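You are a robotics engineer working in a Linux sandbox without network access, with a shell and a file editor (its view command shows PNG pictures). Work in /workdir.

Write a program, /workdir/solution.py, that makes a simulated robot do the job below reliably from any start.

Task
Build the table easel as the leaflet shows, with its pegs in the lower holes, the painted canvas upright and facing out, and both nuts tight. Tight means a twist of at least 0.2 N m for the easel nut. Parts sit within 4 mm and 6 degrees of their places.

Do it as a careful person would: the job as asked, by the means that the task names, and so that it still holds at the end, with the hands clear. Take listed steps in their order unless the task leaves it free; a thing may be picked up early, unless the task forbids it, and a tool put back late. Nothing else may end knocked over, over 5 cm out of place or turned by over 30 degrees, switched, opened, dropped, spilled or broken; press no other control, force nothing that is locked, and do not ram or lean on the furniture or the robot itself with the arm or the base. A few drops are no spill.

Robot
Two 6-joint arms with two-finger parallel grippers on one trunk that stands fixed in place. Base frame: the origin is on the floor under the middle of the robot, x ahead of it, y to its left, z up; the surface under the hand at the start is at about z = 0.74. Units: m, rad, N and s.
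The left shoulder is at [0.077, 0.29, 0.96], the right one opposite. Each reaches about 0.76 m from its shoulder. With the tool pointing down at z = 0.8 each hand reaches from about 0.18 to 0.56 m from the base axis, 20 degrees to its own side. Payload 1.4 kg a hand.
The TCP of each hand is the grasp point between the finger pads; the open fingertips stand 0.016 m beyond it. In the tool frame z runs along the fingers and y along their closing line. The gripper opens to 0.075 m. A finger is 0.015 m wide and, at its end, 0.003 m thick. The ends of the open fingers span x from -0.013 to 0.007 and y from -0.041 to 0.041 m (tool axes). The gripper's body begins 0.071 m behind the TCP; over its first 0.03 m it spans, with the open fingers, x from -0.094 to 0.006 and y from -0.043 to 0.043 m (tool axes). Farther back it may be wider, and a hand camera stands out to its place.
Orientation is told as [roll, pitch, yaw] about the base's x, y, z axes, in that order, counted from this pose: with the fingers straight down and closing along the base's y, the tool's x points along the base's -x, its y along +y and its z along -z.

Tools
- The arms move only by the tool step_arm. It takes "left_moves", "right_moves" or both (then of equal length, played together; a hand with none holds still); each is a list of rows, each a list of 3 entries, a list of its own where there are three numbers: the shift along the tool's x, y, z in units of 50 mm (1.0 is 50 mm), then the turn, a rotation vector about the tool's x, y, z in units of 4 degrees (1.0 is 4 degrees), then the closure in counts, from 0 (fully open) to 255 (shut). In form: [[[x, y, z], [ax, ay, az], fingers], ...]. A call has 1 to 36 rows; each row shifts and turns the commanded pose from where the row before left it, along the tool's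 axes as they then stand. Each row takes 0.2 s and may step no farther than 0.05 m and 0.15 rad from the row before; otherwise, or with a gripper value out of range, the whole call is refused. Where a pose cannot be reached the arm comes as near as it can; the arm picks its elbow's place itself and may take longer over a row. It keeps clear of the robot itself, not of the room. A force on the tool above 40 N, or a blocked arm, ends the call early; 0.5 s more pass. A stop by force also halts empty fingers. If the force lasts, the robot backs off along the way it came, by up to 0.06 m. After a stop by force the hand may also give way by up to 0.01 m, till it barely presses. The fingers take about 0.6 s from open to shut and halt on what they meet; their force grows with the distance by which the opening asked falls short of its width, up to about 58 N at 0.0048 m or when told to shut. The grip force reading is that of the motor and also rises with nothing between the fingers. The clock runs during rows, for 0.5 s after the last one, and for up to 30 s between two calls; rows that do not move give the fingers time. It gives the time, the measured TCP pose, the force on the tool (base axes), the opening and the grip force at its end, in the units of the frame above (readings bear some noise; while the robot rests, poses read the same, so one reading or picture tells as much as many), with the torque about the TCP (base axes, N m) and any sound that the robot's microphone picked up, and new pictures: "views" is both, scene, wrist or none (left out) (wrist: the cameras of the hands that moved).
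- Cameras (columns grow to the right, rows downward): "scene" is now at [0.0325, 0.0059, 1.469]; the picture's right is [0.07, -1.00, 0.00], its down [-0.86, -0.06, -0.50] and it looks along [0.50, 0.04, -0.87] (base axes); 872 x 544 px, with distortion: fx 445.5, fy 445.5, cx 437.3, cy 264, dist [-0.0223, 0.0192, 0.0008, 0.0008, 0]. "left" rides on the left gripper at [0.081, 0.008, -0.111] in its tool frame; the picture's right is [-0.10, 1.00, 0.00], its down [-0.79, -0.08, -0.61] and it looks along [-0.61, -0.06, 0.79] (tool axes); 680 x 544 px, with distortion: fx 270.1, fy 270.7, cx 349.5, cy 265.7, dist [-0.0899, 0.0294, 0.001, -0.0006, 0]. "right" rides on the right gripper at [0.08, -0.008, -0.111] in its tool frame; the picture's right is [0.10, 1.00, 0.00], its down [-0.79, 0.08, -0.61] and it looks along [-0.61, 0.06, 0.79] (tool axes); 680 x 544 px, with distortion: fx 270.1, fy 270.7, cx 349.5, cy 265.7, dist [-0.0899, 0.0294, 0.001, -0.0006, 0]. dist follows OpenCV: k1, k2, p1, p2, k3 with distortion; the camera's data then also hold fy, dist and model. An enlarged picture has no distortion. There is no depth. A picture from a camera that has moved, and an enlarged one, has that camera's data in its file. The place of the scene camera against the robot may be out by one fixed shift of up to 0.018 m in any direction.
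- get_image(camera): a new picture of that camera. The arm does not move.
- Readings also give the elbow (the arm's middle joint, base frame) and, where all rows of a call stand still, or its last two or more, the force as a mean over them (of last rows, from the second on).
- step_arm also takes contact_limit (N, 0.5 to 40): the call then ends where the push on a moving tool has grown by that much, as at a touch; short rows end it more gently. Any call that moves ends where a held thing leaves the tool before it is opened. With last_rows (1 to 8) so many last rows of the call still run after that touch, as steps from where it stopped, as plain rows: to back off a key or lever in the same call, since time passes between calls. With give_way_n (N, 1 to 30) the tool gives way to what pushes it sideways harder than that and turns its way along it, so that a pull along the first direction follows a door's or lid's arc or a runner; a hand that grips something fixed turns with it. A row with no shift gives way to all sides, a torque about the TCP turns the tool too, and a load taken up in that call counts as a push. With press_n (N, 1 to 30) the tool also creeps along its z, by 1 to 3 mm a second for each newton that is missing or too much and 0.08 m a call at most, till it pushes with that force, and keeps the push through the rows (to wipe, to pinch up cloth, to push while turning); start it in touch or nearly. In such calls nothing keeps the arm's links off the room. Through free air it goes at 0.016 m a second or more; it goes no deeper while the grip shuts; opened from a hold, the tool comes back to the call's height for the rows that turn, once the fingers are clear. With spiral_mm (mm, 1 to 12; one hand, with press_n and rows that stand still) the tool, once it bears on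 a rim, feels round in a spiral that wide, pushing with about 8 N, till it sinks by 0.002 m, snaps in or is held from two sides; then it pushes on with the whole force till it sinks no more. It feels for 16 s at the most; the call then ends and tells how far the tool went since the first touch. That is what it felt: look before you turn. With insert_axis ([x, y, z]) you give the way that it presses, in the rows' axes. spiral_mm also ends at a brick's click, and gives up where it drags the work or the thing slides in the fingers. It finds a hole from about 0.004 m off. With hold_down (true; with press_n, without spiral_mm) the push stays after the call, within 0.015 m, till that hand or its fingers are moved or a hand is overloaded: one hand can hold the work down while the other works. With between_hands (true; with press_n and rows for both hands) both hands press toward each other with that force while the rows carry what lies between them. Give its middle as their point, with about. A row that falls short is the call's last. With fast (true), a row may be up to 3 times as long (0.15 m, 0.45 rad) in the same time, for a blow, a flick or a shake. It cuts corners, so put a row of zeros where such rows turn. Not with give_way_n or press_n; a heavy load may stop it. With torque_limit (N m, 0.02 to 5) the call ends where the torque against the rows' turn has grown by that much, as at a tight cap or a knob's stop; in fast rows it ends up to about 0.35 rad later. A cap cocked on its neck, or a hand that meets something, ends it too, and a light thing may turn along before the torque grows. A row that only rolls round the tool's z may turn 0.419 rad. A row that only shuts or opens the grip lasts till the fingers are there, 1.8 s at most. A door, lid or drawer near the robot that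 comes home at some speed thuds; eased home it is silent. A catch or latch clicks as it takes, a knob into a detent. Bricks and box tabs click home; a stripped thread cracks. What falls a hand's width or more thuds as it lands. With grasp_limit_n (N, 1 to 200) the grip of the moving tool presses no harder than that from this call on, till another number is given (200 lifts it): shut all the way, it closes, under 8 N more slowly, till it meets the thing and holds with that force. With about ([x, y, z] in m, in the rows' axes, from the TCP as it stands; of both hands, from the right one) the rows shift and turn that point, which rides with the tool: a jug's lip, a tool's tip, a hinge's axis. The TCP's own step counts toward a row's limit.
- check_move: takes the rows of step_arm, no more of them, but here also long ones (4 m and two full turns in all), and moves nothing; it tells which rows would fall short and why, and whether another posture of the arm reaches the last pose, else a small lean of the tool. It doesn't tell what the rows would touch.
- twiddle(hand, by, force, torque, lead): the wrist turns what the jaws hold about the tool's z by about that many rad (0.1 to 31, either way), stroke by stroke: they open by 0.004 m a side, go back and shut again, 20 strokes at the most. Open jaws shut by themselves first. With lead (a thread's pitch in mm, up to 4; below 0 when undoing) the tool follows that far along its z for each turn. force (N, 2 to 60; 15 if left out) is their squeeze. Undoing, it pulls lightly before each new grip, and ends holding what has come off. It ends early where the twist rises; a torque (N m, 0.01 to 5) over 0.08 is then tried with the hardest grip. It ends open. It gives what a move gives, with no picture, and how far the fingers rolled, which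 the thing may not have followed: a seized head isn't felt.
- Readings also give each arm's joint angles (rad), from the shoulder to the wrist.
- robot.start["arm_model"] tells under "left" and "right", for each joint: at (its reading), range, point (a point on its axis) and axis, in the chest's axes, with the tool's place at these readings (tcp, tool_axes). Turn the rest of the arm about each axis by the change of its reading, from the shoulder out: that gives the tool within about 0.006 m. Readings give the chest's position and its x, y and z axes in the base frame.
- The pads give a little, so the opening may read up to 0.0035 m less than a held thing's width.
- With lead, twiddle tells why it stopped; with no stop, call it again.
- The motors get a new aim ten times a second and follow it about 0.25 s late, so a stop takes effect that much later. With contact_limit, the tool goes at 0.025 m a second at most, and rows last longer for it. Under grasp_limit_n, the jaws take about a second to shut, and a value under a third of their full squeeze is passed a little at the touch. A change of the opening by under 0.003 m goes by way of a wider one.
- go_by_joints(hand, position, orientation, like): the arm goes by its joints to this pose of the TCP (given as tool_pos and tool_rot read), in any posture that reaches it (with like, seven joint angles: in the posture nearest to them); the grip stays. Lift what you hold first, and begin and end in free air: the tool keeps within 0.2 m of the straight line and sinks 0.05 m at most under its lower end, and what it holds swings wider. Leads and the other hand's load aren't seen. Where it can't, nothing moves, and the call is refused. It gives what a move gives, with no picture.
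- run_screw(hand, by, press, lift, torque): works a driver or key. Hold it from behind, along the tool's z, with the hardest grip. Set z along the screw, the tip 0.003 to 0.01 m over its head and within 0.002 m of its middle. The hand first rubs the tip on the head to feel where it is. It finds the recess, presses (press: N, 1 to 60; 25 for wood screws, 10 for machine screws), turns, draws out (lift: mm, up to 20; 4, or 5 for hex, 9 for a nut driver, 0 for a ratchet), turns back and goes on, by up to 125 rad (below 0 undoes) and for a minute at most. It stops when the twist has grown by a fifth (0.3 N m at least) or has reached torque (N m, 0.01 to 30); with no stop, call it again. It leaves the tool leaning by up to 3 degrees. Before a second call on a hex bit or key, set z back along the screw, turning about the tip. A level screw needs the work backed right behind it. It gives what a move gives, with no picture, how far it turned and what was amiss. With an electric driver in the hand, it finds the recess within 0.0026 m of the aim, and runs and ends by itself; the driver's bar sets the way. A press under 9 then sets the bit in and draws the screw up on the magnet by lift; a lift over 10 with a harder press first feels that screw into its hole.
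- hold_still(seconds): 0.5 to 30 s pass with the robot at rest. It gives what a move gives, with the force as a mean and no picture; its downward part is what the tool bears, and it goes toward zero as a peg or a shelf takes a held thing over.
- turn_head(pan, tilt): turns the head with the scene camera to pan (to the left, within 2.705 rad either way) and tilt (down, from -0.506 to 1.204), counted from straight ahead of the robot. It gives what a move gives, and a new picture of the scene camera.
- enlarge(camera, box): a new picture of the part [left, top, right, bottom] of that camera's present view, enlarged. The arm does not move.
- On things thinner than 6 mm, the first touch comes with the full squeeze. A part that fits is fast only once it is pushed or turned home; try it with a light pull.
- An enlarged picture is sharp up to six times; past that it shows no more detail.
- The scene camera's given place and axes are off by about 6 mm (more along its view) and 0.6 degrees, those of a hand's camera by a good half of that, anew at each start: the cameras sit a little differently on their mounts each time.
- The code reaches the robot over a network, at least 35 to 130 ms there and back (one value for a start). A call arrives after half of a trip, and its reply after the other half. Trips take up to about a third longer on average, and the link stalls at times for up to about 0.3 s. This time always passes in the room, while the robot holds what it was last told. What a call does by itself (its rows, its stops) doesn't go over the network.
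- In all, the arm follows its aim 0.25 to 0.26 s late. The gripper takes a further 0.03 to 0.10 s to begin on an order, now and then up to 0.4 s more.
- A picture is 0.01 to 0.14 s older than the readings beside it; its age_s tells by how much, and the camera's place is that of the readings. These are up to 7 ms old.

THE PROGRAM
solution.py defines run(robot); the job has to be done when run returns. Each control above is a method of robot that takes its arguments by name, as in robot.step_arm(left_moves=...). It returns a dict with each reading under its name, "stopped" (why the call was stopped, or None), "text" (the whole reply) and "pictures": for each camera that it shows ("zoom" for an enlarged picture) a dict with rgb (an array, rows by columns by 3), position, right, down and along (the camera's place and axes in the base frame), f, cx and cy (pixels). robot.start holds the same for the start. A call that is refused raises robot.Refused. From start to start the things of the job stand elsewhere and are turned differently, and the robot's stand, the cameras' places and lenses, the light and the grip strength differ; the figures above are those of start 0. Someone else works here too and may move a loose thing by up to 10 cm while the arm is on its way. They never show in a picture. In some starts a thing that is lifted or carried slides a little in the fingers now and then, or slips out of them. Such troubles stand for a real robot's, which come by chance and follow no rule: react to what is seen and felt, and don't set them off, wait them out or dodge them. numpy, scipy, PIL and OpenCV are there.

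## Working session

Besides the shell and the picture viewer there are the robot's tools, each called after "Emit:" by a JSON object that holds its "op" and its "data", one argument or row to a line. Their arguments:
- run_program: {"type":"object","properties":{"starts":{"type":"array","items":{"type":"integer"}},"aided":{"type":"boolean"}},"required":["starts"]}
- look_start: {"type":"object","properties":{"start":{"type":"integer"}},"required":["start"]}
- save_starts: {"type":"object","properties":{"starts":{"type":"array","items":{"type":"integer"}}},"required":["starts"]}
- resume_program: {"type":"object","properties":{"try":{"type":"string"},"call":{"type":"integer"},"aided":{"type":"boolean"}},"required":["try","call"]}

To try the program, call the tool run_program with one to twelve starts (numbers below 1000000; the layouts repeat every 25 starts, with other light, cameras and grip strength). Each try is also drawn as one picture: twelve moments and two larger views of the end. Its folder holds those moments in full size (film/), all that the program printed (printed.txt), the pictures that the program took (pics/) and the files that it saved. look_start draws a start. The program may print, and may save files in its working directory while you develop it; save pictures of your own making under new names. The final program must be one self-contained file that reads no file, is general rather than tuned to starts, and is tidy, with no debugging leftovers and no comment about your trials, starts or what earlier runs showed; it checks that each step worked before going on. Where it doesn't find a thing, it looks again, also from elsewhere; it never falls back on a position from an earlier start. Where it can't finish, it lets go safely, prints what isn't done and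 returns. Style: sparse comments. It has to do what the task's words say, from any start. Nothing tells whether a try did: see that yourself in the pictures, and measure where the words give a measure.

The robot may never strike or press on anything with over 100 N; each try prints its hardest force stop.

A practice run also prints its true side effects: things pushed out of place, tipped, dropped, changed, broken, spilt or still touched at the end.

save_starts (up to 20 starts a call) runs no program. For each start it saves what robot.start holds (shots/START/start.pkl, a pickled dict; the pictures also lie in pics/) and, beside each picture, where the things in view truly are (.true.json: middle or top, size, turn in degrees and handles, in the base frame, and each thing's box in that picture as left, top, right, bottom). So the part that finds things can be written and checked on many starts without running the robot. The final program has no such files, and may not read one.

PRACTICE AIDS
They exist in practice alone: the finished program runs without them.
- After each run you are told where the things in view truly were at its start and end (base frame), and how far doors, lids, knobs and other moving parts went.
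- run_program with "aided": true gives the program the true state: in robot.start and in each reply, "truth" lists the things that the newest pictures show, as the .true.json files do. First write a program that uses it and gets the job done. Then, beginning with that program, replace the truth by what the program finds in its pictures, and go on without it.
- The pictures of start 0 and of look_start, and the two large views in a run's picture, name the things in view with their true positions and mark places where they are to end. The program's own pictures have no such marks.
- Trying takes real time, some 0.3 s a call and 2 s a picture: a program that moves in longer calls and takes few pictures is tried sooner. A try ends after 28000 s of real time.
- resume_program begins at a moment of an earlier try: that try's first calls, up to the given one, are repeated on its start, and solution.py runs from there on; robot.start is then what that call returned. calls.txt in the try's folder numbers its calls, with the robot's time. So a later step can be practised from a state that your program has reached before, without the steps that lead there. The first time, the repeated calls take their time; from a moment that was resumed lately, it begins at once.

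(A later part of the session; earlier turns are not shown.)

```bash
cd /workdir/dev; cat bench.py; sed -n '/^def offset/,/^$/p' geom.py belief.py body.py | head -20
```

```text
import collections
from arm import *
from find import *

KIT = ['rail', 'foot', 'foot', 'upright', 'upright', 'peg', 'peg', 'ledge', 'canvas', 'head', 'nut', 'nut']
CANVAS_STAND = mm(0, 118, 6)
TRUNK = (SAME, Shape([(-200, 70, -130, 130, 700, 1600)]))


class Bench:
    """The robot, its cameras and what is known of the things on the table."""

    def __init__(self, robot):
        self.robot, self.belief, self.deadline = robot, Belief(), 3000
        self.things, self.fixtures, self.boards, self.head, self.shown = [], [TRUNK], [], None, set()
        self.chance = np.random.default_rng(0)
        self.arms = [Arm(self, name, robot.start) for name in ('left', 'right')]
        self.lenses = {name: {k: v for k, v in p.items() if k != 'rgb'} | {'size': np.array(p['rgb'].shape[1::-1])}
                       for name, p in robot.start['pictures'].items()}

    def call(self, control, **arguments):
        try:
            reply = getattr(self.robot, control)(**arguments)
        except self.robot.Refused as refusal:
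            raise Refusal(refusal)
        if 'left_tool_pos' in reply:
            for arm in self.arms:
                arm.take(reply)
        if reply.get('time_s', 0) > self.deadline:
            raise Overtime('it has taken too long')
        return reply

    def other(self, arm):
        return self.arms[arm is self.arms[0]]

    def add(self, kind, T, cov):
        self.things.append(self.belief.add(Frame(T, None, kind), cov))
        return self.things[-1]

    def shoot(self, arm=None, at=None, zoom=1.):
        """A view from an arm's camera or the head's, enlarged around a point if there is one."""
        eye, name = (arm.camera, arm.name) if arm else (self.head, 'scene')
        if at is None:
            return View(self.call('get_image', camera=name)['pictures'][name], eye)
        x = apply(inv(eye.world), at)
        return View(self.enlarged(name, x[:2] / x[2], zoom), eye)

    def enlarged(self, name, slope, zoom):
        lens = self.lenses[name]
        r2, half = min(slope @ slope, 1.5), lens['size'] / zoom / 2
        u = slope * (1 + lens['dist'][0] * r2 + lens['dist'][1] * r2 * r2) * lens['f'] + (lens['cx'], lens['cy'])
        u = np.clip(u, half, lens['size'] - half)
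        return self.call('enlarge', camera=name, box=[int(k) for k in np.r_[u - half, u + half]])['pictures']['zoom']

    def screens(self, but=()):
        return [t.solid for t in self.things if t not in but] + [(SAME, Balls(a.balls())) for a in self.arms]

    @staticmethod
    def blur(view, W, P, rough=False):
        """The error that a look at the points P leaves, however well the edges fit, for their frame W."""
        centre = P.mean(0)
        ray = centre - apply(inv(W), view.eye)
        floor = spread(0.08 + 0.3 * np.linalg.norm(ray), 0.12) + rough * spread(2, 0.4)
        extent = np.cov(P.T) + 1e-6 * np.eye(3)
        floor[3:, 3:] += 0.00011 ** 2 * np.linalg.inv(np.trace(extent) * np.eye(3) - extent)
        floor[:3, :3] += np.outer(ray, ray) * (0.002 + 0.00012 / (0.001 + P.std(0).max())) ** 2
        return adjoint(shift(*centre)) @ floor @ adjoint(shift(*centre)).T

    def sight(self, view, group, least=0.72, rough=False):
        """Fits things that move together to a view and, if they are seen there, learns from it."""
        root = group[0]
        W = root.world
        cov = self.belief.doubt(root, view.frame) + self.blur(view, W, root.shape.P, rough)
        fit = search(view, W, cov, [(inv(W) @ t.world, t.shape) for t in group], self.screens(group))
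        plain = fit.count >= 60 and fit.quality > least + 0.16
        fit.good = fit.count >= 14 and fit.quality > least and fit.cost < (150 if plain else 22)
        if fit.good:
            self.shown.update(group)
            if fit.cost > 16:
                suspects = {f: 1 for f in root.lineage() if f.kind} | {arm.tool: 0.006 for arm in self.arms}
                self.belief.widen(root, view.frame, offset(W, fit.W), suspects)
            self.belief.measure(root, view.frame, inv(view.T) @ fit.W, fit.seen, self.blur(view, W, fit.trace.P, rough))
        self.trace(view, group, fit)
        return fit

    def ground(self, thing):
        """Takes in that a thing rests on what is under it."""
        balls, under = moved(thing.world, SKIN[thing.kind]), [t.solid for t in self.things if t is not thing]
        lifts = np.arange(0.012, -0.012, -0.0005)
        k = next((k for k, dz in enumerate(lifts) if clearance(balls + (0, 0, dz, 0), under) < -0.0007), 0)
        if k:
            M = adjoint(inv(thing.world) @ shift(*thing.middle))
            self.belief.insist(thing, None, shift(z=lifts[k - 1]) @ thing.world, M @ spread((300, 300, 1), 300) @ M.T)

    def trace(self, view, group, fit):
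        pass

    def note(self, *words):
        pass

    def showing(self, view, things):
        seen = [view.project(apply(t.world, SKIN[t.kind][:, :3])) for t in things]
        return [t for t, (u, z) in zip(things, seen) if (view.inside(u) & (z > 0.02)).mean() > 0.2]

    def survey_view(self):
        zoom = 1300 / self.lenses['scene']['f']
        return View(stitch([self.enlarged('scene', np.array([u, v]), zoom) for v in (-0.17, 0.2) for u in (-0.6, 0, 0.6)]), self.head)

    def survey(self):
        """Finds the boards, what lies ready on them, the table's edge and the leaflet."""
        picture = self.call('turn_head', pan=0, tilt=0.95)['pictures']['scene']
        self.head = self.belief.add(Frame(camera_pose(picture)), spread(9, 0.5))
        view = self.survey_view()
        chart = Chart(view, TABLE + 0.006, self.screens(), [])
        X = chart.place(np.indices(Chart.SIZE).transpose(1, 2, 0))
        on_table = np.cumsum(cv2.blur(chart.bare.astype(np.float32), (301, 3)) > 0.3, 0) > 0
        for kind, side in (('upright board', 1), ('canvas board', -1)):
            vote = (chart.board + 0.6 * chart.wood) * on_table
            spots = chart.oblongs(vote, SHAPES[kind].high[0] * 2, 0.3, np.radians(np.arange(-105, -74, 2.5)), 1, X[..., 1] * side > 0.05)
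            board = self.add(kind, spots[0][1], spread((9, 9, 0.1), (0.02, 0.02, 2.5)))
            if not self.sight(view, [board], 0.55, True).good:
                raise Trouble('the %s is not to be seen' % kind)
            self.boards.append(board)
        lying = LYING @ pose(rz(np.pi)) @ mm(z=-116.5)
        ready = [('upright', 0, mm(0, y, 20) @ lying, spread((1.5, 0.3, 3), (0.2, 1, 0.5))) for y in (-125, -75)]
        ready += [('peg', 1, mm(x, -108.5, 12.5), spread((1, 2, 0.4), (1, 1, 2))) for x in (30, 85)]
        ready += [('canvas', 1, CANVAS_STAND, spread((2, 1, 0.3), (1.5, 0.3, 0.7)))]
        for kind, k, T, cov in ready:
            thing = self.add(kind, SAME, 0)
            self.belief.put(thing, self.boards[k], T, cov)
            self.belief.attach(thing, None)
        self.discover(view, on_table)
        for thing in self.things[2:7]:
            self.sight(view, [thing])
        chart = Chart(view, TABLE, self.screens(), [b.solid for b in self.boards])
        rows = cv2.blur((chart.bare & (chart.light > -0.3)).astype(np.float32), (1, 9))[:, 230:530] > 0.5
        self.edge = chart.place((np.percentile(rows.argmax(0), 35), 0))[0]
        clear = (chart.bare | ~chart.shown | (chart.red > 0.03) & (chart.red < 0.22) | (chart.yellow > 0.1) & (chart.red > 0))
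        tape = (chart.red < -0.3) & (chart.yellow < -0.4) & (X[..., 1] < 0)
        self.clear = cv2.medianBlur(((clear | tape) & (X[..., 0] > self.edge)).astype(np.uint8), 15) > 0
        self.table = chart
        paper = chart.shown & (chart.yellow < -0.15) & (np.abs(chart.red + 0.1) < 0.12) & (chart.light > -0.1) & (X[..., 0] > 0.6)
        paper = X[cv2.erode((paper & (np.abs(X[..., 1]) < 0.35)).astype(np.uint8), np.ones((9, 9))) > 0] * 1000
        if len(paper):
            x = np.percentile(paper[:, 0], 0.1) - 12
            self.fixtures.append((SAME, Shape([(x, x + 200, paper[:, 1].min() - 15, paper[:, 1].max() + 15, 740, 1030)])))
        self.table.view, self.on_table, self.board_home = None, on_table, self.boards[1].world.copy()

    def missing(self):
        return list((collections.Counter(KIT) - collections.Counter(t.kind for t in self.things)).elements())

    def forget(self, thing):
        if any(arm.held is thing for arm in self.arms):
            self.belief.loosen(thing, spread(3, 2))
        elif thing.kind == 'canvas':
            if gap(thing.world, self.boards[1].world @ CANVAS_STAND)[0] < 0.12:
                self.belief.put(thing, self.boards[1], CANVAS_STAND, 0)
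            self.belief.attach(thing, None)
            self.belief.loosen(thing, spread((8, 4, 1), (2, 1, 3)))
        elif thing in self.things:
            self.things.remove(thing)

    def discover(self, view, wanted=None):
        """Looks for the missing parts anywhere in a view."""
        chart = Chart(view, TABLE + 0.016, self.screens(self.boards), [b.solid for b in self.boards])
        found = []
        for kind, fit in find_parts(chart, self.missing(), self.screens(self.boards), [t.solid for t in self.things[2:]], wanted):
            M, ray = adjoint(shift(*SHAPES[kind].centre)), unit(fit.W[:3, 3] - view.eye) @ fit.W[:3, :3]
            cov = spread(2, (5, 2, 2) if kind in BARS else 8)
            cov[:3, :3] += np.outer(ray, ray) * 0.004 ** 2
            found.append(self.add(kind, fit.W, M @ cov @ M.T))
            self.sight(view, found[-1:])
        for thing in found:
            self.ground(thing)
        self.note('found', [(t.kind, t.middle) for t in found], 'missing', self.missing())
def offset(A, B):
    D = inv(A) @ B
    return np.r_[D[:3, 3], rotvec(D[:3, :3])]
```

```bash
cd /workdir/dev; wc -l *.py; cat job.py
```

```text
   257 arm.py
   126 belief.py
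   175 bench.py
    85 body.py
    43 build.py
    13 ck.py
    50 dims.py
    21 dims2.py
    29 exp.py
    33 explore.py
    51 fake.py
   135 find.py
   159 geom.py
   400 handle.py
    63 harness.py
   658 job.py
   160 kin.py
    43 mock.py
    23 parts.py
   560 plan.py
     6 sh.py
     5 sub.py
    15 truth.py
    38 util.py
   266 vision.py
   289 vision_old.py
  3703 total
import contextlib
from handle import *


PLAYS = {'foot': adjoint(mm(0, 60.8)) @ spread((0.3, 0.3, 0.1), (0.1, 0.1, 1)) @ adjoint(mm(0, 60.8)).T,
         'upright': spread(0.6, (1.3, 1.3, 1.5)), 'peg': spread(1, (3, 0.1, 3)), 'ledge': spread(1, 2), 'canvas': spread(3, 2),
         'head': spread(2, 2), 'nut': spread(2, 2)}
TRIES = 0.00062 * np.array([(0, 0)] + [math.sqrt(k) * rz(2.4 * k)[:2, 0] for k in range(11)])


class Job(Handler):
    """Builds the easel, slot by slot."""

    pressing = slot = threaded = None
    troubles = 0

    def prepare(self):
        for arm in self.arms:
            T = self.parking(arm)
            self.call('go_by_joints', hand=arm.name, position=T[:3, 3].tolist(), orientation=euler_of(T))
            arm.command = ik(arm.side, T)
        self.survey()
        self.mark('surveyed')
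        for arm in self.arms:
            self.calibrate(arm)
            self.park(arm)
        self.hunt(('rail', 'foot', 'ledge'), 3)
        self.site = self.choose_site()
        self.note('site', self.site[:3, 3], yaw_of(self.site))
        self.mark('prepared')

    def report(self, trouble):
        print('Trouble: %s.' % trouble)

    def mark(self, name):
        pass

    def shift_aside(self, part, endings, worth=NEVER):
        """Puts a part where it is easier to take, if there is a way that is worth it; tells whether it did."""
        starts = self.starts(part)
        found = self.stopover(part, starts, endings)
        if not found and part in self.blockers(self.easel):
            found = self.stopover(part, starts, {(arm, grasp): grasp.cost for arm in self.arms for grasp in GRASPS[part.kind]})
        if found and found[0] < worth:
            arm, grasp, W = found[1:]
            self.note('aside', part.kind, arm.name, found[0], grasp.slant, W[:3, 3], yaw_of(W))
            self.take(arm, part, grasp)
            self.put_down(arm, W)
        elif worth == NEVER and len(starts) < 20 and (found := self.drag_way(part)):
            self.drag(part, found)
        else:
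            return False
        self.mark('aside')
        return True

    def lay_aside(self, arm):
        """Puts the held part down for a new grasp; the canvas, which cannot be put down, goes to the other hand."""
        part = arm.held
        starts, endings = {(arm, self.present_grasp(arm)): 0}, self.endings(self.slot_for(part), self.easel)
        found = (self.meeting if part.kind == 'canvas' else self.stopover)(part, starts, endings)
        if found:
            (self.hand_over if part.kind == 'canvas' else self.put_down)(arm, *found[3:])
        return bool(found)

    def make_room(self, slot):
        """Clears the site, and brings near what will be out of reach once the easel stands; tells whether it moved a part."""
        blockers = [t for t in self.blockers(self.easel) if t.kind != slot.kind]
        far = [t for t in self.loose() if t.kind not in ('canvas', slot.kind) and self.moves[t.kind] < 3
               and not self.behind_canvas(t) and len(self.starts(t, None, 3, self.to_come(t))) < 3]
        for part in blockers + far:
            if self.moves[part.kind] < 7 and self.shift_aside(part, self.endings(self.slot_for(part), self.easel)):
                self.moves[part.kind] += 1
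                return True
        return False

    def behind_canvas(self, part):
        return part.kind in ('head', 'nut') and any(np.linalg.norm((part.middle - c.middle)[:2]) < 0.13 for c in self.loose('canvas'))

    def fetch(self, slot):
        """Brings a part for the slot into a hand, in a grasp that can put it in."""
        for turn in range(6):
            if not self.loose(slot.kind):
                self.review()
                self.hunt([slot.kind])
            parts = [p for p in self.blockers(self.easel) if p.kind == slot.kind == 'foot'] or self.loose(slot.kind)
            parts.sort(key=lambda p: -len(self.starts(p, None, 8)))
            if not parts:
                raise Trouble('the %s is not to be found' % slot.kind)
            endings = self.endings(slot, self.easel, [t for t in self.loose() if t.kind != slot.kind]) or self.endings(slot, self.easel)
            choices = [(cost + endings[arm, grasp.final], part, arm, grasp) for part in parts
                       for (arm, grasp), cost in self.holds(part.kind, part.world, endings, [part]).items()]
            cost, part, arm, grasp = min(choices, key=lambda c: c[0], default=(NEVER, None, None, None))
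            worth = cost - 3 * turn
            if slot.kind == 'canvas':
                if turn < 4 and (way := self.draw_way(parts[0], endings)):
                    self.draw_near(parts[0], *way)
                    continue
                found = self.meeting(parts[0], self.starts(parts[0]), endings)
                if found and found[0] + 0.7 < cost:
                    self.note('fetch', 'meeting', found[1].name, found[0] + 3, cost, found[4][:3, 3])
                    self.take(found[1], parts[0], found[2])
                    self.lay_aside(found[1])
                    return self.carrier()
            elif worth > min(endings.values(), default=0) + 2 and any(self.shift_aside(p, endings, worth) for p in parts):
                continue
            if part:
                self.note('fetch', part.kind, arm.name, cost, len(choices), grasp.T[:3, 3], grasp.T[:3, 2])
                self.take(arm, part, grasp)
                return arm
            self.unsure = True
            break
        raise Trouble('no grasp was found for the %s' % slot.kind)

    def turned(self, arm, slot):
        """Gives the held part the axes of the best of the turns in which it can go into its slot."""
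        room = Room(arm, self.built_before(slot, self.easel))
        self.belief.turn(arm.held, inv(slot.best_turn(room, self.easel, inv(arm.held.T), arm.width + 0.01)))

    def lay_rail(self, arm, slot):
        part = arm.held
        self.put_down(arm, self.site)
        slot.part = part
        self.belief.insist(part, None, pose(rz(yaw_of(part.world)), (*part.world[:2, 3], TABLE)), spread((300, 300, 0.2), (0.1, 0.1, 300)))

    def guide(self, slot, base=None, tilt=0.):
        """How the held part is led in: by its key, or tilted, by its hole for one of two bases."""
        self.slot, self.base, self.tilt = slot, base, pose(ry(tilt))
        self.key = slot.key if base is None else shift((inv(slot.T) @ base.T)[0, 3]) @ slot.key

    def aim(self, out=0., aside=(0, 0)):
        """The pose for the key on the parts that it goes on, drawn out by some way."""
        slot = self.slot
        K = slot.T @ self.key @ shift(z=out)
        if len(slot.on) == 1:
            return slot.on[0].part.world @ inv(slot.on[0].T) @ K @ shift(*aside)
        ends = {s: s.part.world @ shift(z=(inv(s.T) @ K)[2, 3]) for s in slot.on}
        a, b = ends.values()
        x = unit(a[:3, 3] - b[:3, 3])
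        y = unit(np.cross(a[:3, 2] + b[:3, 2], x))
        return pose(np.array([x, y, np.cross(x, y)]).T, ends.get(self.base, (a + b) / 2)[:3, 3]) @ shift(*aside)

    def tool_at(self, arm, out=0., aside=(0, 0)):
        return self.aim(out, aside) @ self.tilt @ inv(arm.held.T @ self.key)

    def miss(self, arm):
        """How the held part's key lies to its way in: aside, still to go, and turned."""
        K = arm.held.world @ self.key @ inv(self.tilt)
        out = offset(self.aim(), K)[2]
        return offset(self.aim(out), K) + np.r_[0, 0, out, 0, 0, 0]

    def shaken(self, size=1.):
        """Takes in that the easel may have slid on the table, and its uprights rocked in their sockets."""
        self.belief.loosen(self.slots[0].part, spread((size, size, 0), (0, 0, 0.6 * size)))
        for slot in self.slots:
            if slot.part and slot.kind == 'upright':
                self.belief.loosen(slot.part, spread(0.05, np.array([0.25, 0.4, 0.3]) * size + (size > 1) * 0.5), slot.part.world @ mm(z=14))

    def relocate(self):
        """Finds the easel again after it may have been pushed some way."""
        self.belief.loosen(self.slots[0].part, spread((10, 10, 0), (0, 0, 5)))
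        built = [s.part for s in self.slots if s.part]
        good = self.look(None, [built], apply(self.easel, (0, -0.04, 0.06)), 0.4)[0].good
        self.note('relocate', good, self.easel[:3, 3], yaw_of(self.easel))
        return good

    def beside(self, arm, poses):
        """The room that is left for the other arm while this one goes through some poses."""
        swept = [arm.balls(q) for q in (arm.solve(T, -1) for T in [arm.T] + poses) if q is not None]
        swept += [moved(T, self.load(arm)) + (0, 0, 0, 0.008) for T in poses if arm.held]
        return Room(self.other(arm), self.solids(), np.vstack(swept))

    def steady(self, room, feet, grasps):
        """Holds the easel down by a foot: in a grip, or under shut fingers."""
        arm, options = room.arm, [(foot, g) for foot in feet for g in grasps]
        rise = shift(z=0.005 * (grasps is PRESSES))
        costs = [room.cost(rise @ foot.world @ g.T, g.open) + g.cost for foot, g in options]
        for k in np.argsort(costs)[:30]:
            foot, grasp = options[k]
            above = room.way_out(rise @ foot.world @ grasp.T, grasp.open) if costs[k] < NEVER else None
            if above is not None and self.room(arm).route(arm.q, arm.solve(above), arm.opening) is not None:
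                break
        else:
            return False
        self.note('steady', arm.name, costs[k], grasp.T[:3, 3], grasp.T[:3, 2])
        self.go(arm, arm.solve(above), grasp.open + 0.004)
        self.glance(arm, foot)
        self.pressing, T = arm, foot.world @ grasp.T
        if grasp.width:
            self.surround(arm, foot, grasp, T, above)
            arm.grip(0)
            T = arm.T
        else:
            arm.line(shift(z=0.006) @ T)
            arm.settle(shift(z=0.004) @ T, 1.5, 1, 2)
        arm.push([T] * 2, -2.5 * EZ, FINGERTIP)
        arm.push([T] * 2, -8 * EZ, FINGERTIP)
        self.note('presses', offset(T, arm.T), arm.force, arm.opening)
        return True

    def unsteady(self):
        arm, self.pressing = self.pressing, None
        if arm:
            arm.push([arm.T] * 2, 0 * EZ, FINGERTIP)
            if arm.opening > 0.02:
                arm.grip(arm.opening + 0.014)
            arm.line(shift(z=0.005) @ arm.T, free=False)
            self.back_off(arm, arm.opening)

    def observers(self, arm, out):
        """The cameras that are to watch a part go in; the other hand comes to help where its view adds much."""
        other, room = self.other(arm), self.beside(arm, [self.tool_at(arm, z) for z in np.linspace(out, 0, 3 + int(out / 0.025))])
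        if self.slot.kind == 'peg' and self.steady(room, [self.slot.on[0].on[0].part], PRESSES):
            return [arm, None, other]
        weights = np.array([1, 1, 0.2, 0.02 ** 2, 0.02 ** 2, 0.02 ** 2])
        q = self.vantage(other, [arm.held] + [s.part for s in self.slot.on], self.aim(out), self.slot.span, weights, room)
        if q is None or self.room(other).route(other.q, q, WIDEST) is None:
            return [arm, None]
        self.go(other, q, WIDEST)
        self.glance(other)
        return [arm, None, other]

    def inspect(self, arm, out):
        """Looks at the held part and the parts that it goes on."""
        slot = self.slot
        parts = [arm.held] + [s.part for s in slot.on]
        middle = self.aim(out) @ inv(self.key) @ slot.key @ shift(z=min(0, slot.mouth - out) * (out > slot.mouth))
        missed = self.watch(self.eyes, parts, middle, slot.span)[1]
        self.note('seen', self.miss(arm), len(missed))
        if missed:
            if arm.held in missed and out > slot.mouth:
                self.feel(arm)
            if missed - {arm.held}:
                self.relocate()
            self.watch(self.eyes, parts, middle, slot.span)
        if not self.shown >= ({self.base.part} if self.base else set(parts[1:])):
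            raise Trouble('the %s and its place are not both to be seen' % slot.kind)
        return self.miss(arm)

    def align(self, arm, out, within=1.):
        """Looks and corrects till the held part is on its way in, some way out."""
        for _ in range(4):
            miss = self.inspect(arm, out)
            if np.abs(miss[:2]).max() * 1000 < within and np.abs(miss[3:]).max() < 0.02:
                return
            arm.settle(self.tool_at(arm, out), (within / 2, within / 2, 1.5), 0.5, 2, arm.held.T @ self.key)

    def shove(self, arm, out, force, wiggle=0.):
        """Moves the held part along its way in and pushes, rocking it by wiggle degrees; gives how far it still has to go."""
        key, goal, start = arm.held.T @ self.key, self.aim(out) @ self.tilt, self.miss(arm)[2]
        poses = [self.aim(z) @ self.tilt for z in np.linspace(start, out, int(abs(start - out) / 0.005) + 2)[1:]] + [goal] * 2
        if wiggle:
            sway = [math.radians(wiggle) * np.array([math.cos(t), math.sin(t), 0.6 * math.sin(1.5 * t)]) for t in np.arange(10) * 1.2]
            poses += [goal @ pose(rot(v)) for v in sway] + [goal] * 2
        arm.push([K @ inv(key) for K in poses], -force * goal[:3, 2], key[:3, 3])
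        self.note('shove', out * 1000, force, wiggle, self.miss(arm), arm.force)
        return self.miss(arm)[2]

    def touching(self, arm):
        """Takes in that the held part's key bears on the rim of its hole."""
        part, base, M = arm.held, self.slot.on[0].part, adjoint(self.key)
        W = part.world @ self.key @ shift(z=self.slot.mouth - self.miss(arm)[2]) @ inv(self.key)
        self.belief.insist(part, base, inv(base.world) @ W, M @ spread((300, 300, 1), 300) @ M.T)

    def enter(self, arm, depth=0.0055, above=0.003):
        """Tries the part at the mouth, a little elsewhere each time, till it goes in."""
        mouth, level = self.slot.mouth, self.slot.kind == 'peg'
        for k, aside in enumerate(TRIES * (1 + 0.4 * min(self.troubles, 2))):
            arm.line(self.tool_at(arm, mouth + above, aside), 0.03, False)
            if k % 3 == 0:
                self.shaken(0.5 * (k > 0))
                self.align(arm, mouth + above)
            arm.settle(self.tool_at(arm, mouth + above, aside), (0.4, 0.4, 1.5), 0.5, 4, arm.held.T @ self.key)
            self.note('settle', self.miss(arm))
            arm.line(self.tool_at(arm, mouth - depth, aside), 0.015, False)
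            self.note('peck', self.miss(arm))
            if self.miss(arm)[2] > mouth - 0.0035:
                self.shove(arm, mouth - depth, 2.5 if self.pressing else 1.2, 0.7)
            entered = self.miss(arm)[2] < mouth - 0.003
< truncated lines 307-366 >
...part
        self.belief.insist(part, parent.part, inv(parent.part.world) @ place, PLAYS[slot.kind])

    def lay_foot(self, arm, slot):
        self.enter(arm)
        self.home(arm, 4)

    lay_upright = lay_foot

    def lay_peg(self, arm, slot):
        self.enter(arm)
        for force, wiggle, near in ((0.5, 0, 0.001), (2, 1, 0.001), (3, 2, 0.002), (4, 2, 0.003)):
            self.shove(arm, -0.001, force, wiggle)
            self.shaken(1.5)
            miss = self.inspect(arm, slot.mouth)
            if np.abs(miss[:2]).max() > 0.003:
                break
            if miss[2] < near:
                return
        raise Trouble('the peg does not go home')

    def lay_ledge(self, arm, slot):
        """Tilted a little, it takes the upright far from the hand first, and then leads that one along."""
        hand = inv(arm.held.T)[0, 3]
        far, near = sorted(slot.on, key=lambda s: s.T[0, 3] * hand)
        for base in (far, near):
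            self.guide(slot, base, math.copysign(TILT, far.T[0, 3]))
            self.enter(arm, above=0.003 if base is far else 0.002)
        self.guide(slot)
        self.home(arm, 2.5)

    lay_head = lay_ledge

    def lay_canvas(self, arm, slot):
        arm.line(self.tool_at(arm, 0.013, (0, -0.004)))
        self.inspect(arm, 0.013)
        arm.settle(self.tool_at(arm, 0.013, (0, -0.003)), (1.5, 1, 1.5), 0.7, 3, arm.held.T)
        arm.line(self.tool_at(arm, 0.003, (0, -0.002)), 0.02, False)
        self.home(arm, 2)

    def stroke(self, start, end, out, sink=0.):
        """Tool poses that turn around a stud from one angle to another."""
        n = int(abs(end - start) / 0.13) + 1
        return [self.aim(out - sink * k / n) @ pose(rz(start + (end - start) * k / n)) @ self.hold for k in range(1, n + 1)]

    def angle(self, arm):
        return (yaw_of(inv(self.aim()) @ arm.T @ inv(self.hold)) - 1) % -(2 * np.pi) + 1

    def height(self, nut, eyes):
        """How far a nut is seen to stand above the head rail."""
        head = self.slots[9].part
        self.shaken(0.7)
        self.belief.loosen(head, spread((0.1, 0.1, 0.02), (0.3, 0.05, 0.2)), self.aim())
        self.belief.loosen(nut, spread((0.1, 0.1, 0.8), (0.3, 0.3, 0)))
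        seen, missed = self.watch(eyes, [nut, head, self.slot.on[0].part], nut.world, 0.07)
        if missed:
            self.relocate()
            seen, missed = self.watch(eyes, [nut, head, self.slot.on[0].part], nut.world, 0.07)
        self.note('height', (inv(head.world) @ nut.world)[:3, 3] * 1000, offset(self.aim(), nut.world)[:3] * 1000, len(seen), len(missed))
        return (inv(head.world) @ nut.world)[2, 3] - head.shape.high[2] if seen >= {nut, head} else None

    def holds_on(self, arm, angle):
        """Pulls lightly at the nut, and tells whether the head rail comes along with it."""
        upright, mouth = self.slot.on[0], self.slot.mouth
        for pull in (0.0045, 0.007):
            arm.line(self.stroke(angle, angle, mouth + pull)[0], 0.015, False)
            self.belief.loosen(upright.part, spread((0, 0, 2.5), 0))
            height = self.height(arm.held, self.eyes)
            if height is None or not mouth - 0.0003 < height < mouth + 0.0015:
                break
        self.belief.loosen(upright.part, spread((0, 0, 4), 0))
        self.belief.insist(upright.part, upright.on[0].part, FLOOR, spread((300, 300, 0.2), 300))
        self.note('pulled', pull, self.miss(arm), arm.force)
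        return height is not None and height < mouth + 0.0007

    def start_nut(self, arm, span):
        """Sets the nut on its stud and turns it, till a light pull shows that the thread has taken."""
        nut, mouth = arm.held, self.slot.mouth
        for aside in 0.6 * TRIES[1:]:
            arm.line(self.tool_at(arm, mouth + 0.005), 0.03)
            self.shaken(0.7)
            self.align(arm, mouth + 0.005, 0.9)
            self.hold = inv(nut.T)
            arm.settle(self.tool_at(arm, mouth + 0.002, aside), (0.4, 0.4, 1.5), 0.5, 4, nut.T)
            arm.line(self.tool_at(arm, mouth - 0.001, aside), 0.015, False)
            out = self.shove(arm, mouth - 0.0005, 1.5)
            if out < mouth - 0.003:
                continue
            arm.push(self.stroke(0, -span, out, 0.0005), -1.5 * self.aim()[:3, 2], nut.T[:3, 3])
            if self.holds_on(arm, -span):
                arm.push(self.stroke(-span, -span, out) * 3, -1.5 * self.aim()[:3, 2], nut.T[:3, 3])
                return
            arm.follow(arm.path(self.stroke(-span, 0, mouth + 0.005)))
        raise Trouble('the nut does not take the thread')

    def regrip(self, arm, nut, angle, force):
        """Opens, turns the hand back around the nut and grips it again; gives the nut's height."""
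        for _ in range(3):
            arm.grip(0.037)
            out = max(0, offset(self.aim(), nut.world)[2])
            arm.follow(arm.path(self.stroke(self.angle(arm), angle, out)))
            height = self.height(nut, [arm])
            goal = self.stroke(angle, angle, offset(self.aim(), nut.world)[2])[0]
            for within, tries in ((1.2, 2), (2.5, 3)):
                arm.settle(goal, within, within, tries, inv(self.hold))
            arm.grip(0, force)
            if 0.021 < arm.opening < 0.029:
                return height
        if height is None:
            self.threaded, self.unsure = None, True
            self.forget(nut)
        raise Trouble('the fingers missed the nut')

    def run_down(self, arm, nut, span):
        for _ in range(int(4 + 55 / span)):
            height = self.regrip(arm, nut, 0, 28)
            path = arm.path(self.stroke(0, -span, offset(self.aim(), nut.world)[2], 0.00017 * span))
            arm.anchor()
            stopped = arm.send(arm.aims(path)[0], torque_limit=0.12)['stopped']
            nut.T = nut.T @ shift(z=0.00017 * self.angle(arm))
            self.note('stroke', self.angle(arm), arm.opening)
            if stopped and (height or 0) < 0.0015:
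                return
        raise Trouble('the nut does not come down')

    def twist(self, arm, goal):
        """Turns the gripped nut on in small steps; tells whether it has come to stand the twist."""
        axis, out = self.aim()[:3, 2], offset(self.aim(), arm.T @ inv(self.hold))[2]
        felt = [0.1, 0.1]
        while np.mean(felt[-2:]) < goal and self.angle(arm) > -0.65 and len(felt) < 24:
            poses = self.stroke(self.angle(arm), self.angle(arm) - 0.045, out) * 3
            reply = arm.push(poses, 0 * EZ, (0, 0, 0), (0.06 - np.mean(felt[-2:])) * axis)
            felt.append(np.array(reply[arm.name + '_moment']) @ axis)
            self.note('twist', felt[-1], math.degrees(self.angle(arm)), arm.force, (inv(self.aim()) @ arm.T @ inv(self.hold))[:3, 3] * 1000)
        return np.mean(felt[-2:]) >= goal

    def lay_nut(self, arm, slot):
        nut = arm.held
        high, low = slot.arc(Room(arm, self.built_before(slot, self.easel)), self.aim(), inv(nut.T), 0.036)
        span = min(high - low - 0.15, 3.3)
        self.belief.attach(self.slots[9].part, slot.on[0].part)
        self.start_nut(arm, span)
        self.belief.attach(nut, slot.on[0].part)
        arm.held, self.threaded = None, nut
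        arm.grip(0.037)
        self.mark('started')

    def tighten(self, arm, nut):
        arm.grip(0.037)
        room = self.beside(arm, self.stroke(self.angle(arm), 0, 0) + self.stroke(0, -0.8, 0))
        if not any(self.steady(room, [s.part for s in self.slots[1:3]], grasps) for grasps in (GRASPS['foot'], PRESSES)):
            raise Trouble('the easel cannot be held down')
        for goal in (0.4, 0.4, 0.38, 0.35, 0.33):
            self.regrip(arm, nut, -0.1, 200)
            if self.twist(arm, goal):
                arm.grip(0.037)
                self.back_off(arm, 0.037)
                return self.unsteady()
        raise Trouble('the nut does not get tight')

    def best_hold(self, slot, near):
        """The arm, the tool pose on the nut and the length of stroke that run it down soonest."""
        options = []
        for arm, grasp in itertools.product(self.arms, TWIRLS):
            high, low = slot.arc(Room(arm, self.built_before(slot, self.easel)), self.aim(), grasp.T, 0.036)
            span = min(high - low - 0.15, 3.3)
            if span > 0.6:
                cost = 3 / span + 0.3 * (arm not in near) + 0.3 * grasp.cost + self.failures[arm, 'twirl']
                options.append((cost, arm, pose(rz(high - 0.1)) @ grasp.T, span))
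        if not options:
            raise Trouble('the nut is not to be reached')
        best = min(options, key=lambda o: o[0])
        self.note('twirl', best[1].name, best[3], best[2][2, :3])
        return best[1:]

    def screw(self, slot):
        """Runs down and tightens the nut that has taken its thread."""
        nut = self.threaded
        self.guide(slot)
        near = [a for a in self.arms if gap(a.T, nut.world)[0] < 0.025]
        arm, hold, span = self.best_hold(slot, near)
        for other in near:
            self.back_off(other, 0.037)
        self.hold, self.tried = hold, (arm, 'twirl')
        self.belief.turn(nut, pose(rz(-yaw_of(inv(self.aim()) @ nut.world))))
        self.park(self.other(arm))
        out = offset(self.aim(), nut.world)[2]
        above = Room(arm, self.solids()).way_out(self.stroke(-span / 2, -span / 2, out)[0], 0.037, far=0.03)
        self.go(arm, arm.path([self.stroke(-span / 2, -span / 2, out + 0.016)[0] if above is None else above])[0], 0.037)
        self.glance(arm, nut)
        self.height(nut, [arm, None])
        arm.line(self.stroke(-span / 2, -span / 2, offset(self.aim(), nut.world)[2])[0])
        self.run_down(arm, nut, span)
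        self.mark('seated')
        self.tighten(arm, nut)
        slot.part, self.threaded = nut, None

    def carrier(self):
        return next((a for a in self.arms if a.held), None)

    def fill(self, slot):
        if self.carrier() and self.carrier().held.kind != slot.kind:
            if not self.lay_aside(self.carrier()):
                raise Trouble('there is no place to put the %s down' % self.carrier().held.kind)
        if not (self.carrier() or self.threaded):
            if self.unsure:
                return self.review()
            if slot.kind in ('rail', 'foot') and self.make_room(slot):
                return
            self.turned(self.fetch(slot), slot)
            self.mark('holds ' + slot.kind)
        arm = self.carrier()
        if arm:
            if slot.on and self.slot is not slot:
                self.present(arm, slot)
            getattr(self, 'lay_' + slot.kind)(arm, slot)
        if self.threaded:
            self.screw(slot)
        elif slot.on:
            self.release(arm, slot)
        self.slot, self.tried, self.troubles = None, None, 0
        self.mark('done ' + slot.kind)

    def withdraw(self, arm):
        """Draws the held part back out along its way in."""
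        out = self.slot.shifts[0][:3, 3] @ self.slot.key[:3, 2]
        if self.miss(arm)[2] < out - 0.003 and np.abs(self.miss(arm)[:2]).max() < 0.03:
            self.shove(arm, out, -0.5)

    def recover(self, again):
        """Frees both hands after a trouble. A part that has given trouble again is put down for a new grasp."""
        if self.tried:
            self.failures[self.tried] += 0.7
        for arm in self.arms:
            arm.grip(0, 45) if arm.held else arm.anchor()
            if arm.held and not arm.holding():
                self.note('dropped', arm.held.kind, arm.T[:3, 3])
                lost, arm.held, self.unsure = arm.held, None, True
                self.forget(lost)
        arm, slot = self.carrier(), self.slot
        if arm and slot:
            self.withdraw(arm)
        self.slot = None
        self.unsteady()
        for idle in self.arms:
            if idle is not arm and self.room(idle).gap(idle.q, idle.opening) < 0.006:
                idle.grip(idle.opening + 0.012)
                self.back_off(idle, idle.opening)
        if self.slots[0].part:
            self.park(self.other(arm) if arm else self.arms[1])
            self.shaken(3)
            self.relocate()
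        if arm and again:
            self.lay_aside(arm)

    def build(self):
        if self.site is None:
            self.prepare()
        mend = False
        while slot := next((s for s in self.slots if s.part is None), None):
            try:
                if mend:
                    mend = False
                    self.recover(self.troubles % 2 == 0)
                    self.mark('recovered')
                self.fill(slot)
            except Trouble as trouble:
                self.report(trouble)
                self.note('TROUBLE', trouble)
                self.mark('trouble')
                self.troubles += 1
                mend = True
                if self.troubles > 7:
                    raise
        for arm in self.arms:
            self.park(arm)
        self.mark('finished')

    def astray(self):
        """The parts that a last look does not show in their places."""
        self.shaken()
        self.relocate()
        built = [s.part for s in self.slots]
        fits = self.look(None, [[part] for part in built], apply(self.easel, (0, 0, 0.12)), 0.42)
        return [part.kind for part, fit in zip(built, fits) if fit.count > 40 and fit.quality < 0.4]

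    def set_down(self, arm):
        """Puts the held part wherever it can rest."""
        part = arm.held
        places = [(0, self.boards[1].world @ CANVAS_STAND)] if part.kind == 'canvas' else self.places(part, True)
        for _, W in sorted(places, key=lambda p: -p[0]):
            if self.holds(part.kind, W, [(arm, self.present_grasp(arm))], [part]):
                return self.put_down(arm, W)

    def lower(self, arm):
        """Takes the held part straight down till it touches, and lets go of it."""
        arm.anchor()
        path = [arm.solve(shift(z=-z) @ arm.T, -1) for z in np.arange(0.004, 0.3, 0.004)]
        arm.send(arm.aims(list(itertools.takewhile(lambda q: q is not None, path)) or [arm.q])[0], contact_limit=6)
        self.let_go(arm)

    def give_up(self):
        """Leaves nothing in the hands, and takes them away."""
        self.deadline = NEVER
        steps = [lambda arm: self.recover(False) if arm is self.arms[0] else None,
                 lambda arm: arm.held and self.set_down(arm), lambda arm: arm.held and self.lower(arm), self.park]
        for step, arm in itertools.product(steps, self.arms):
                step(arm)


def run(robot):
    job = Job(robot)
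    try:
        job.build()
        astray = job.astray()
    except Exception as trouble:
        job.give_up()
        print('Stopped, as %s. Not done: %s.' % (trouble, ', '.join(s.kind for s in job.slots if s.part is None) or 'the last look'))
    else:
        print('Not seen in place: %s.' % ', '.join(astray) if astray else 'The easel is built.')
```

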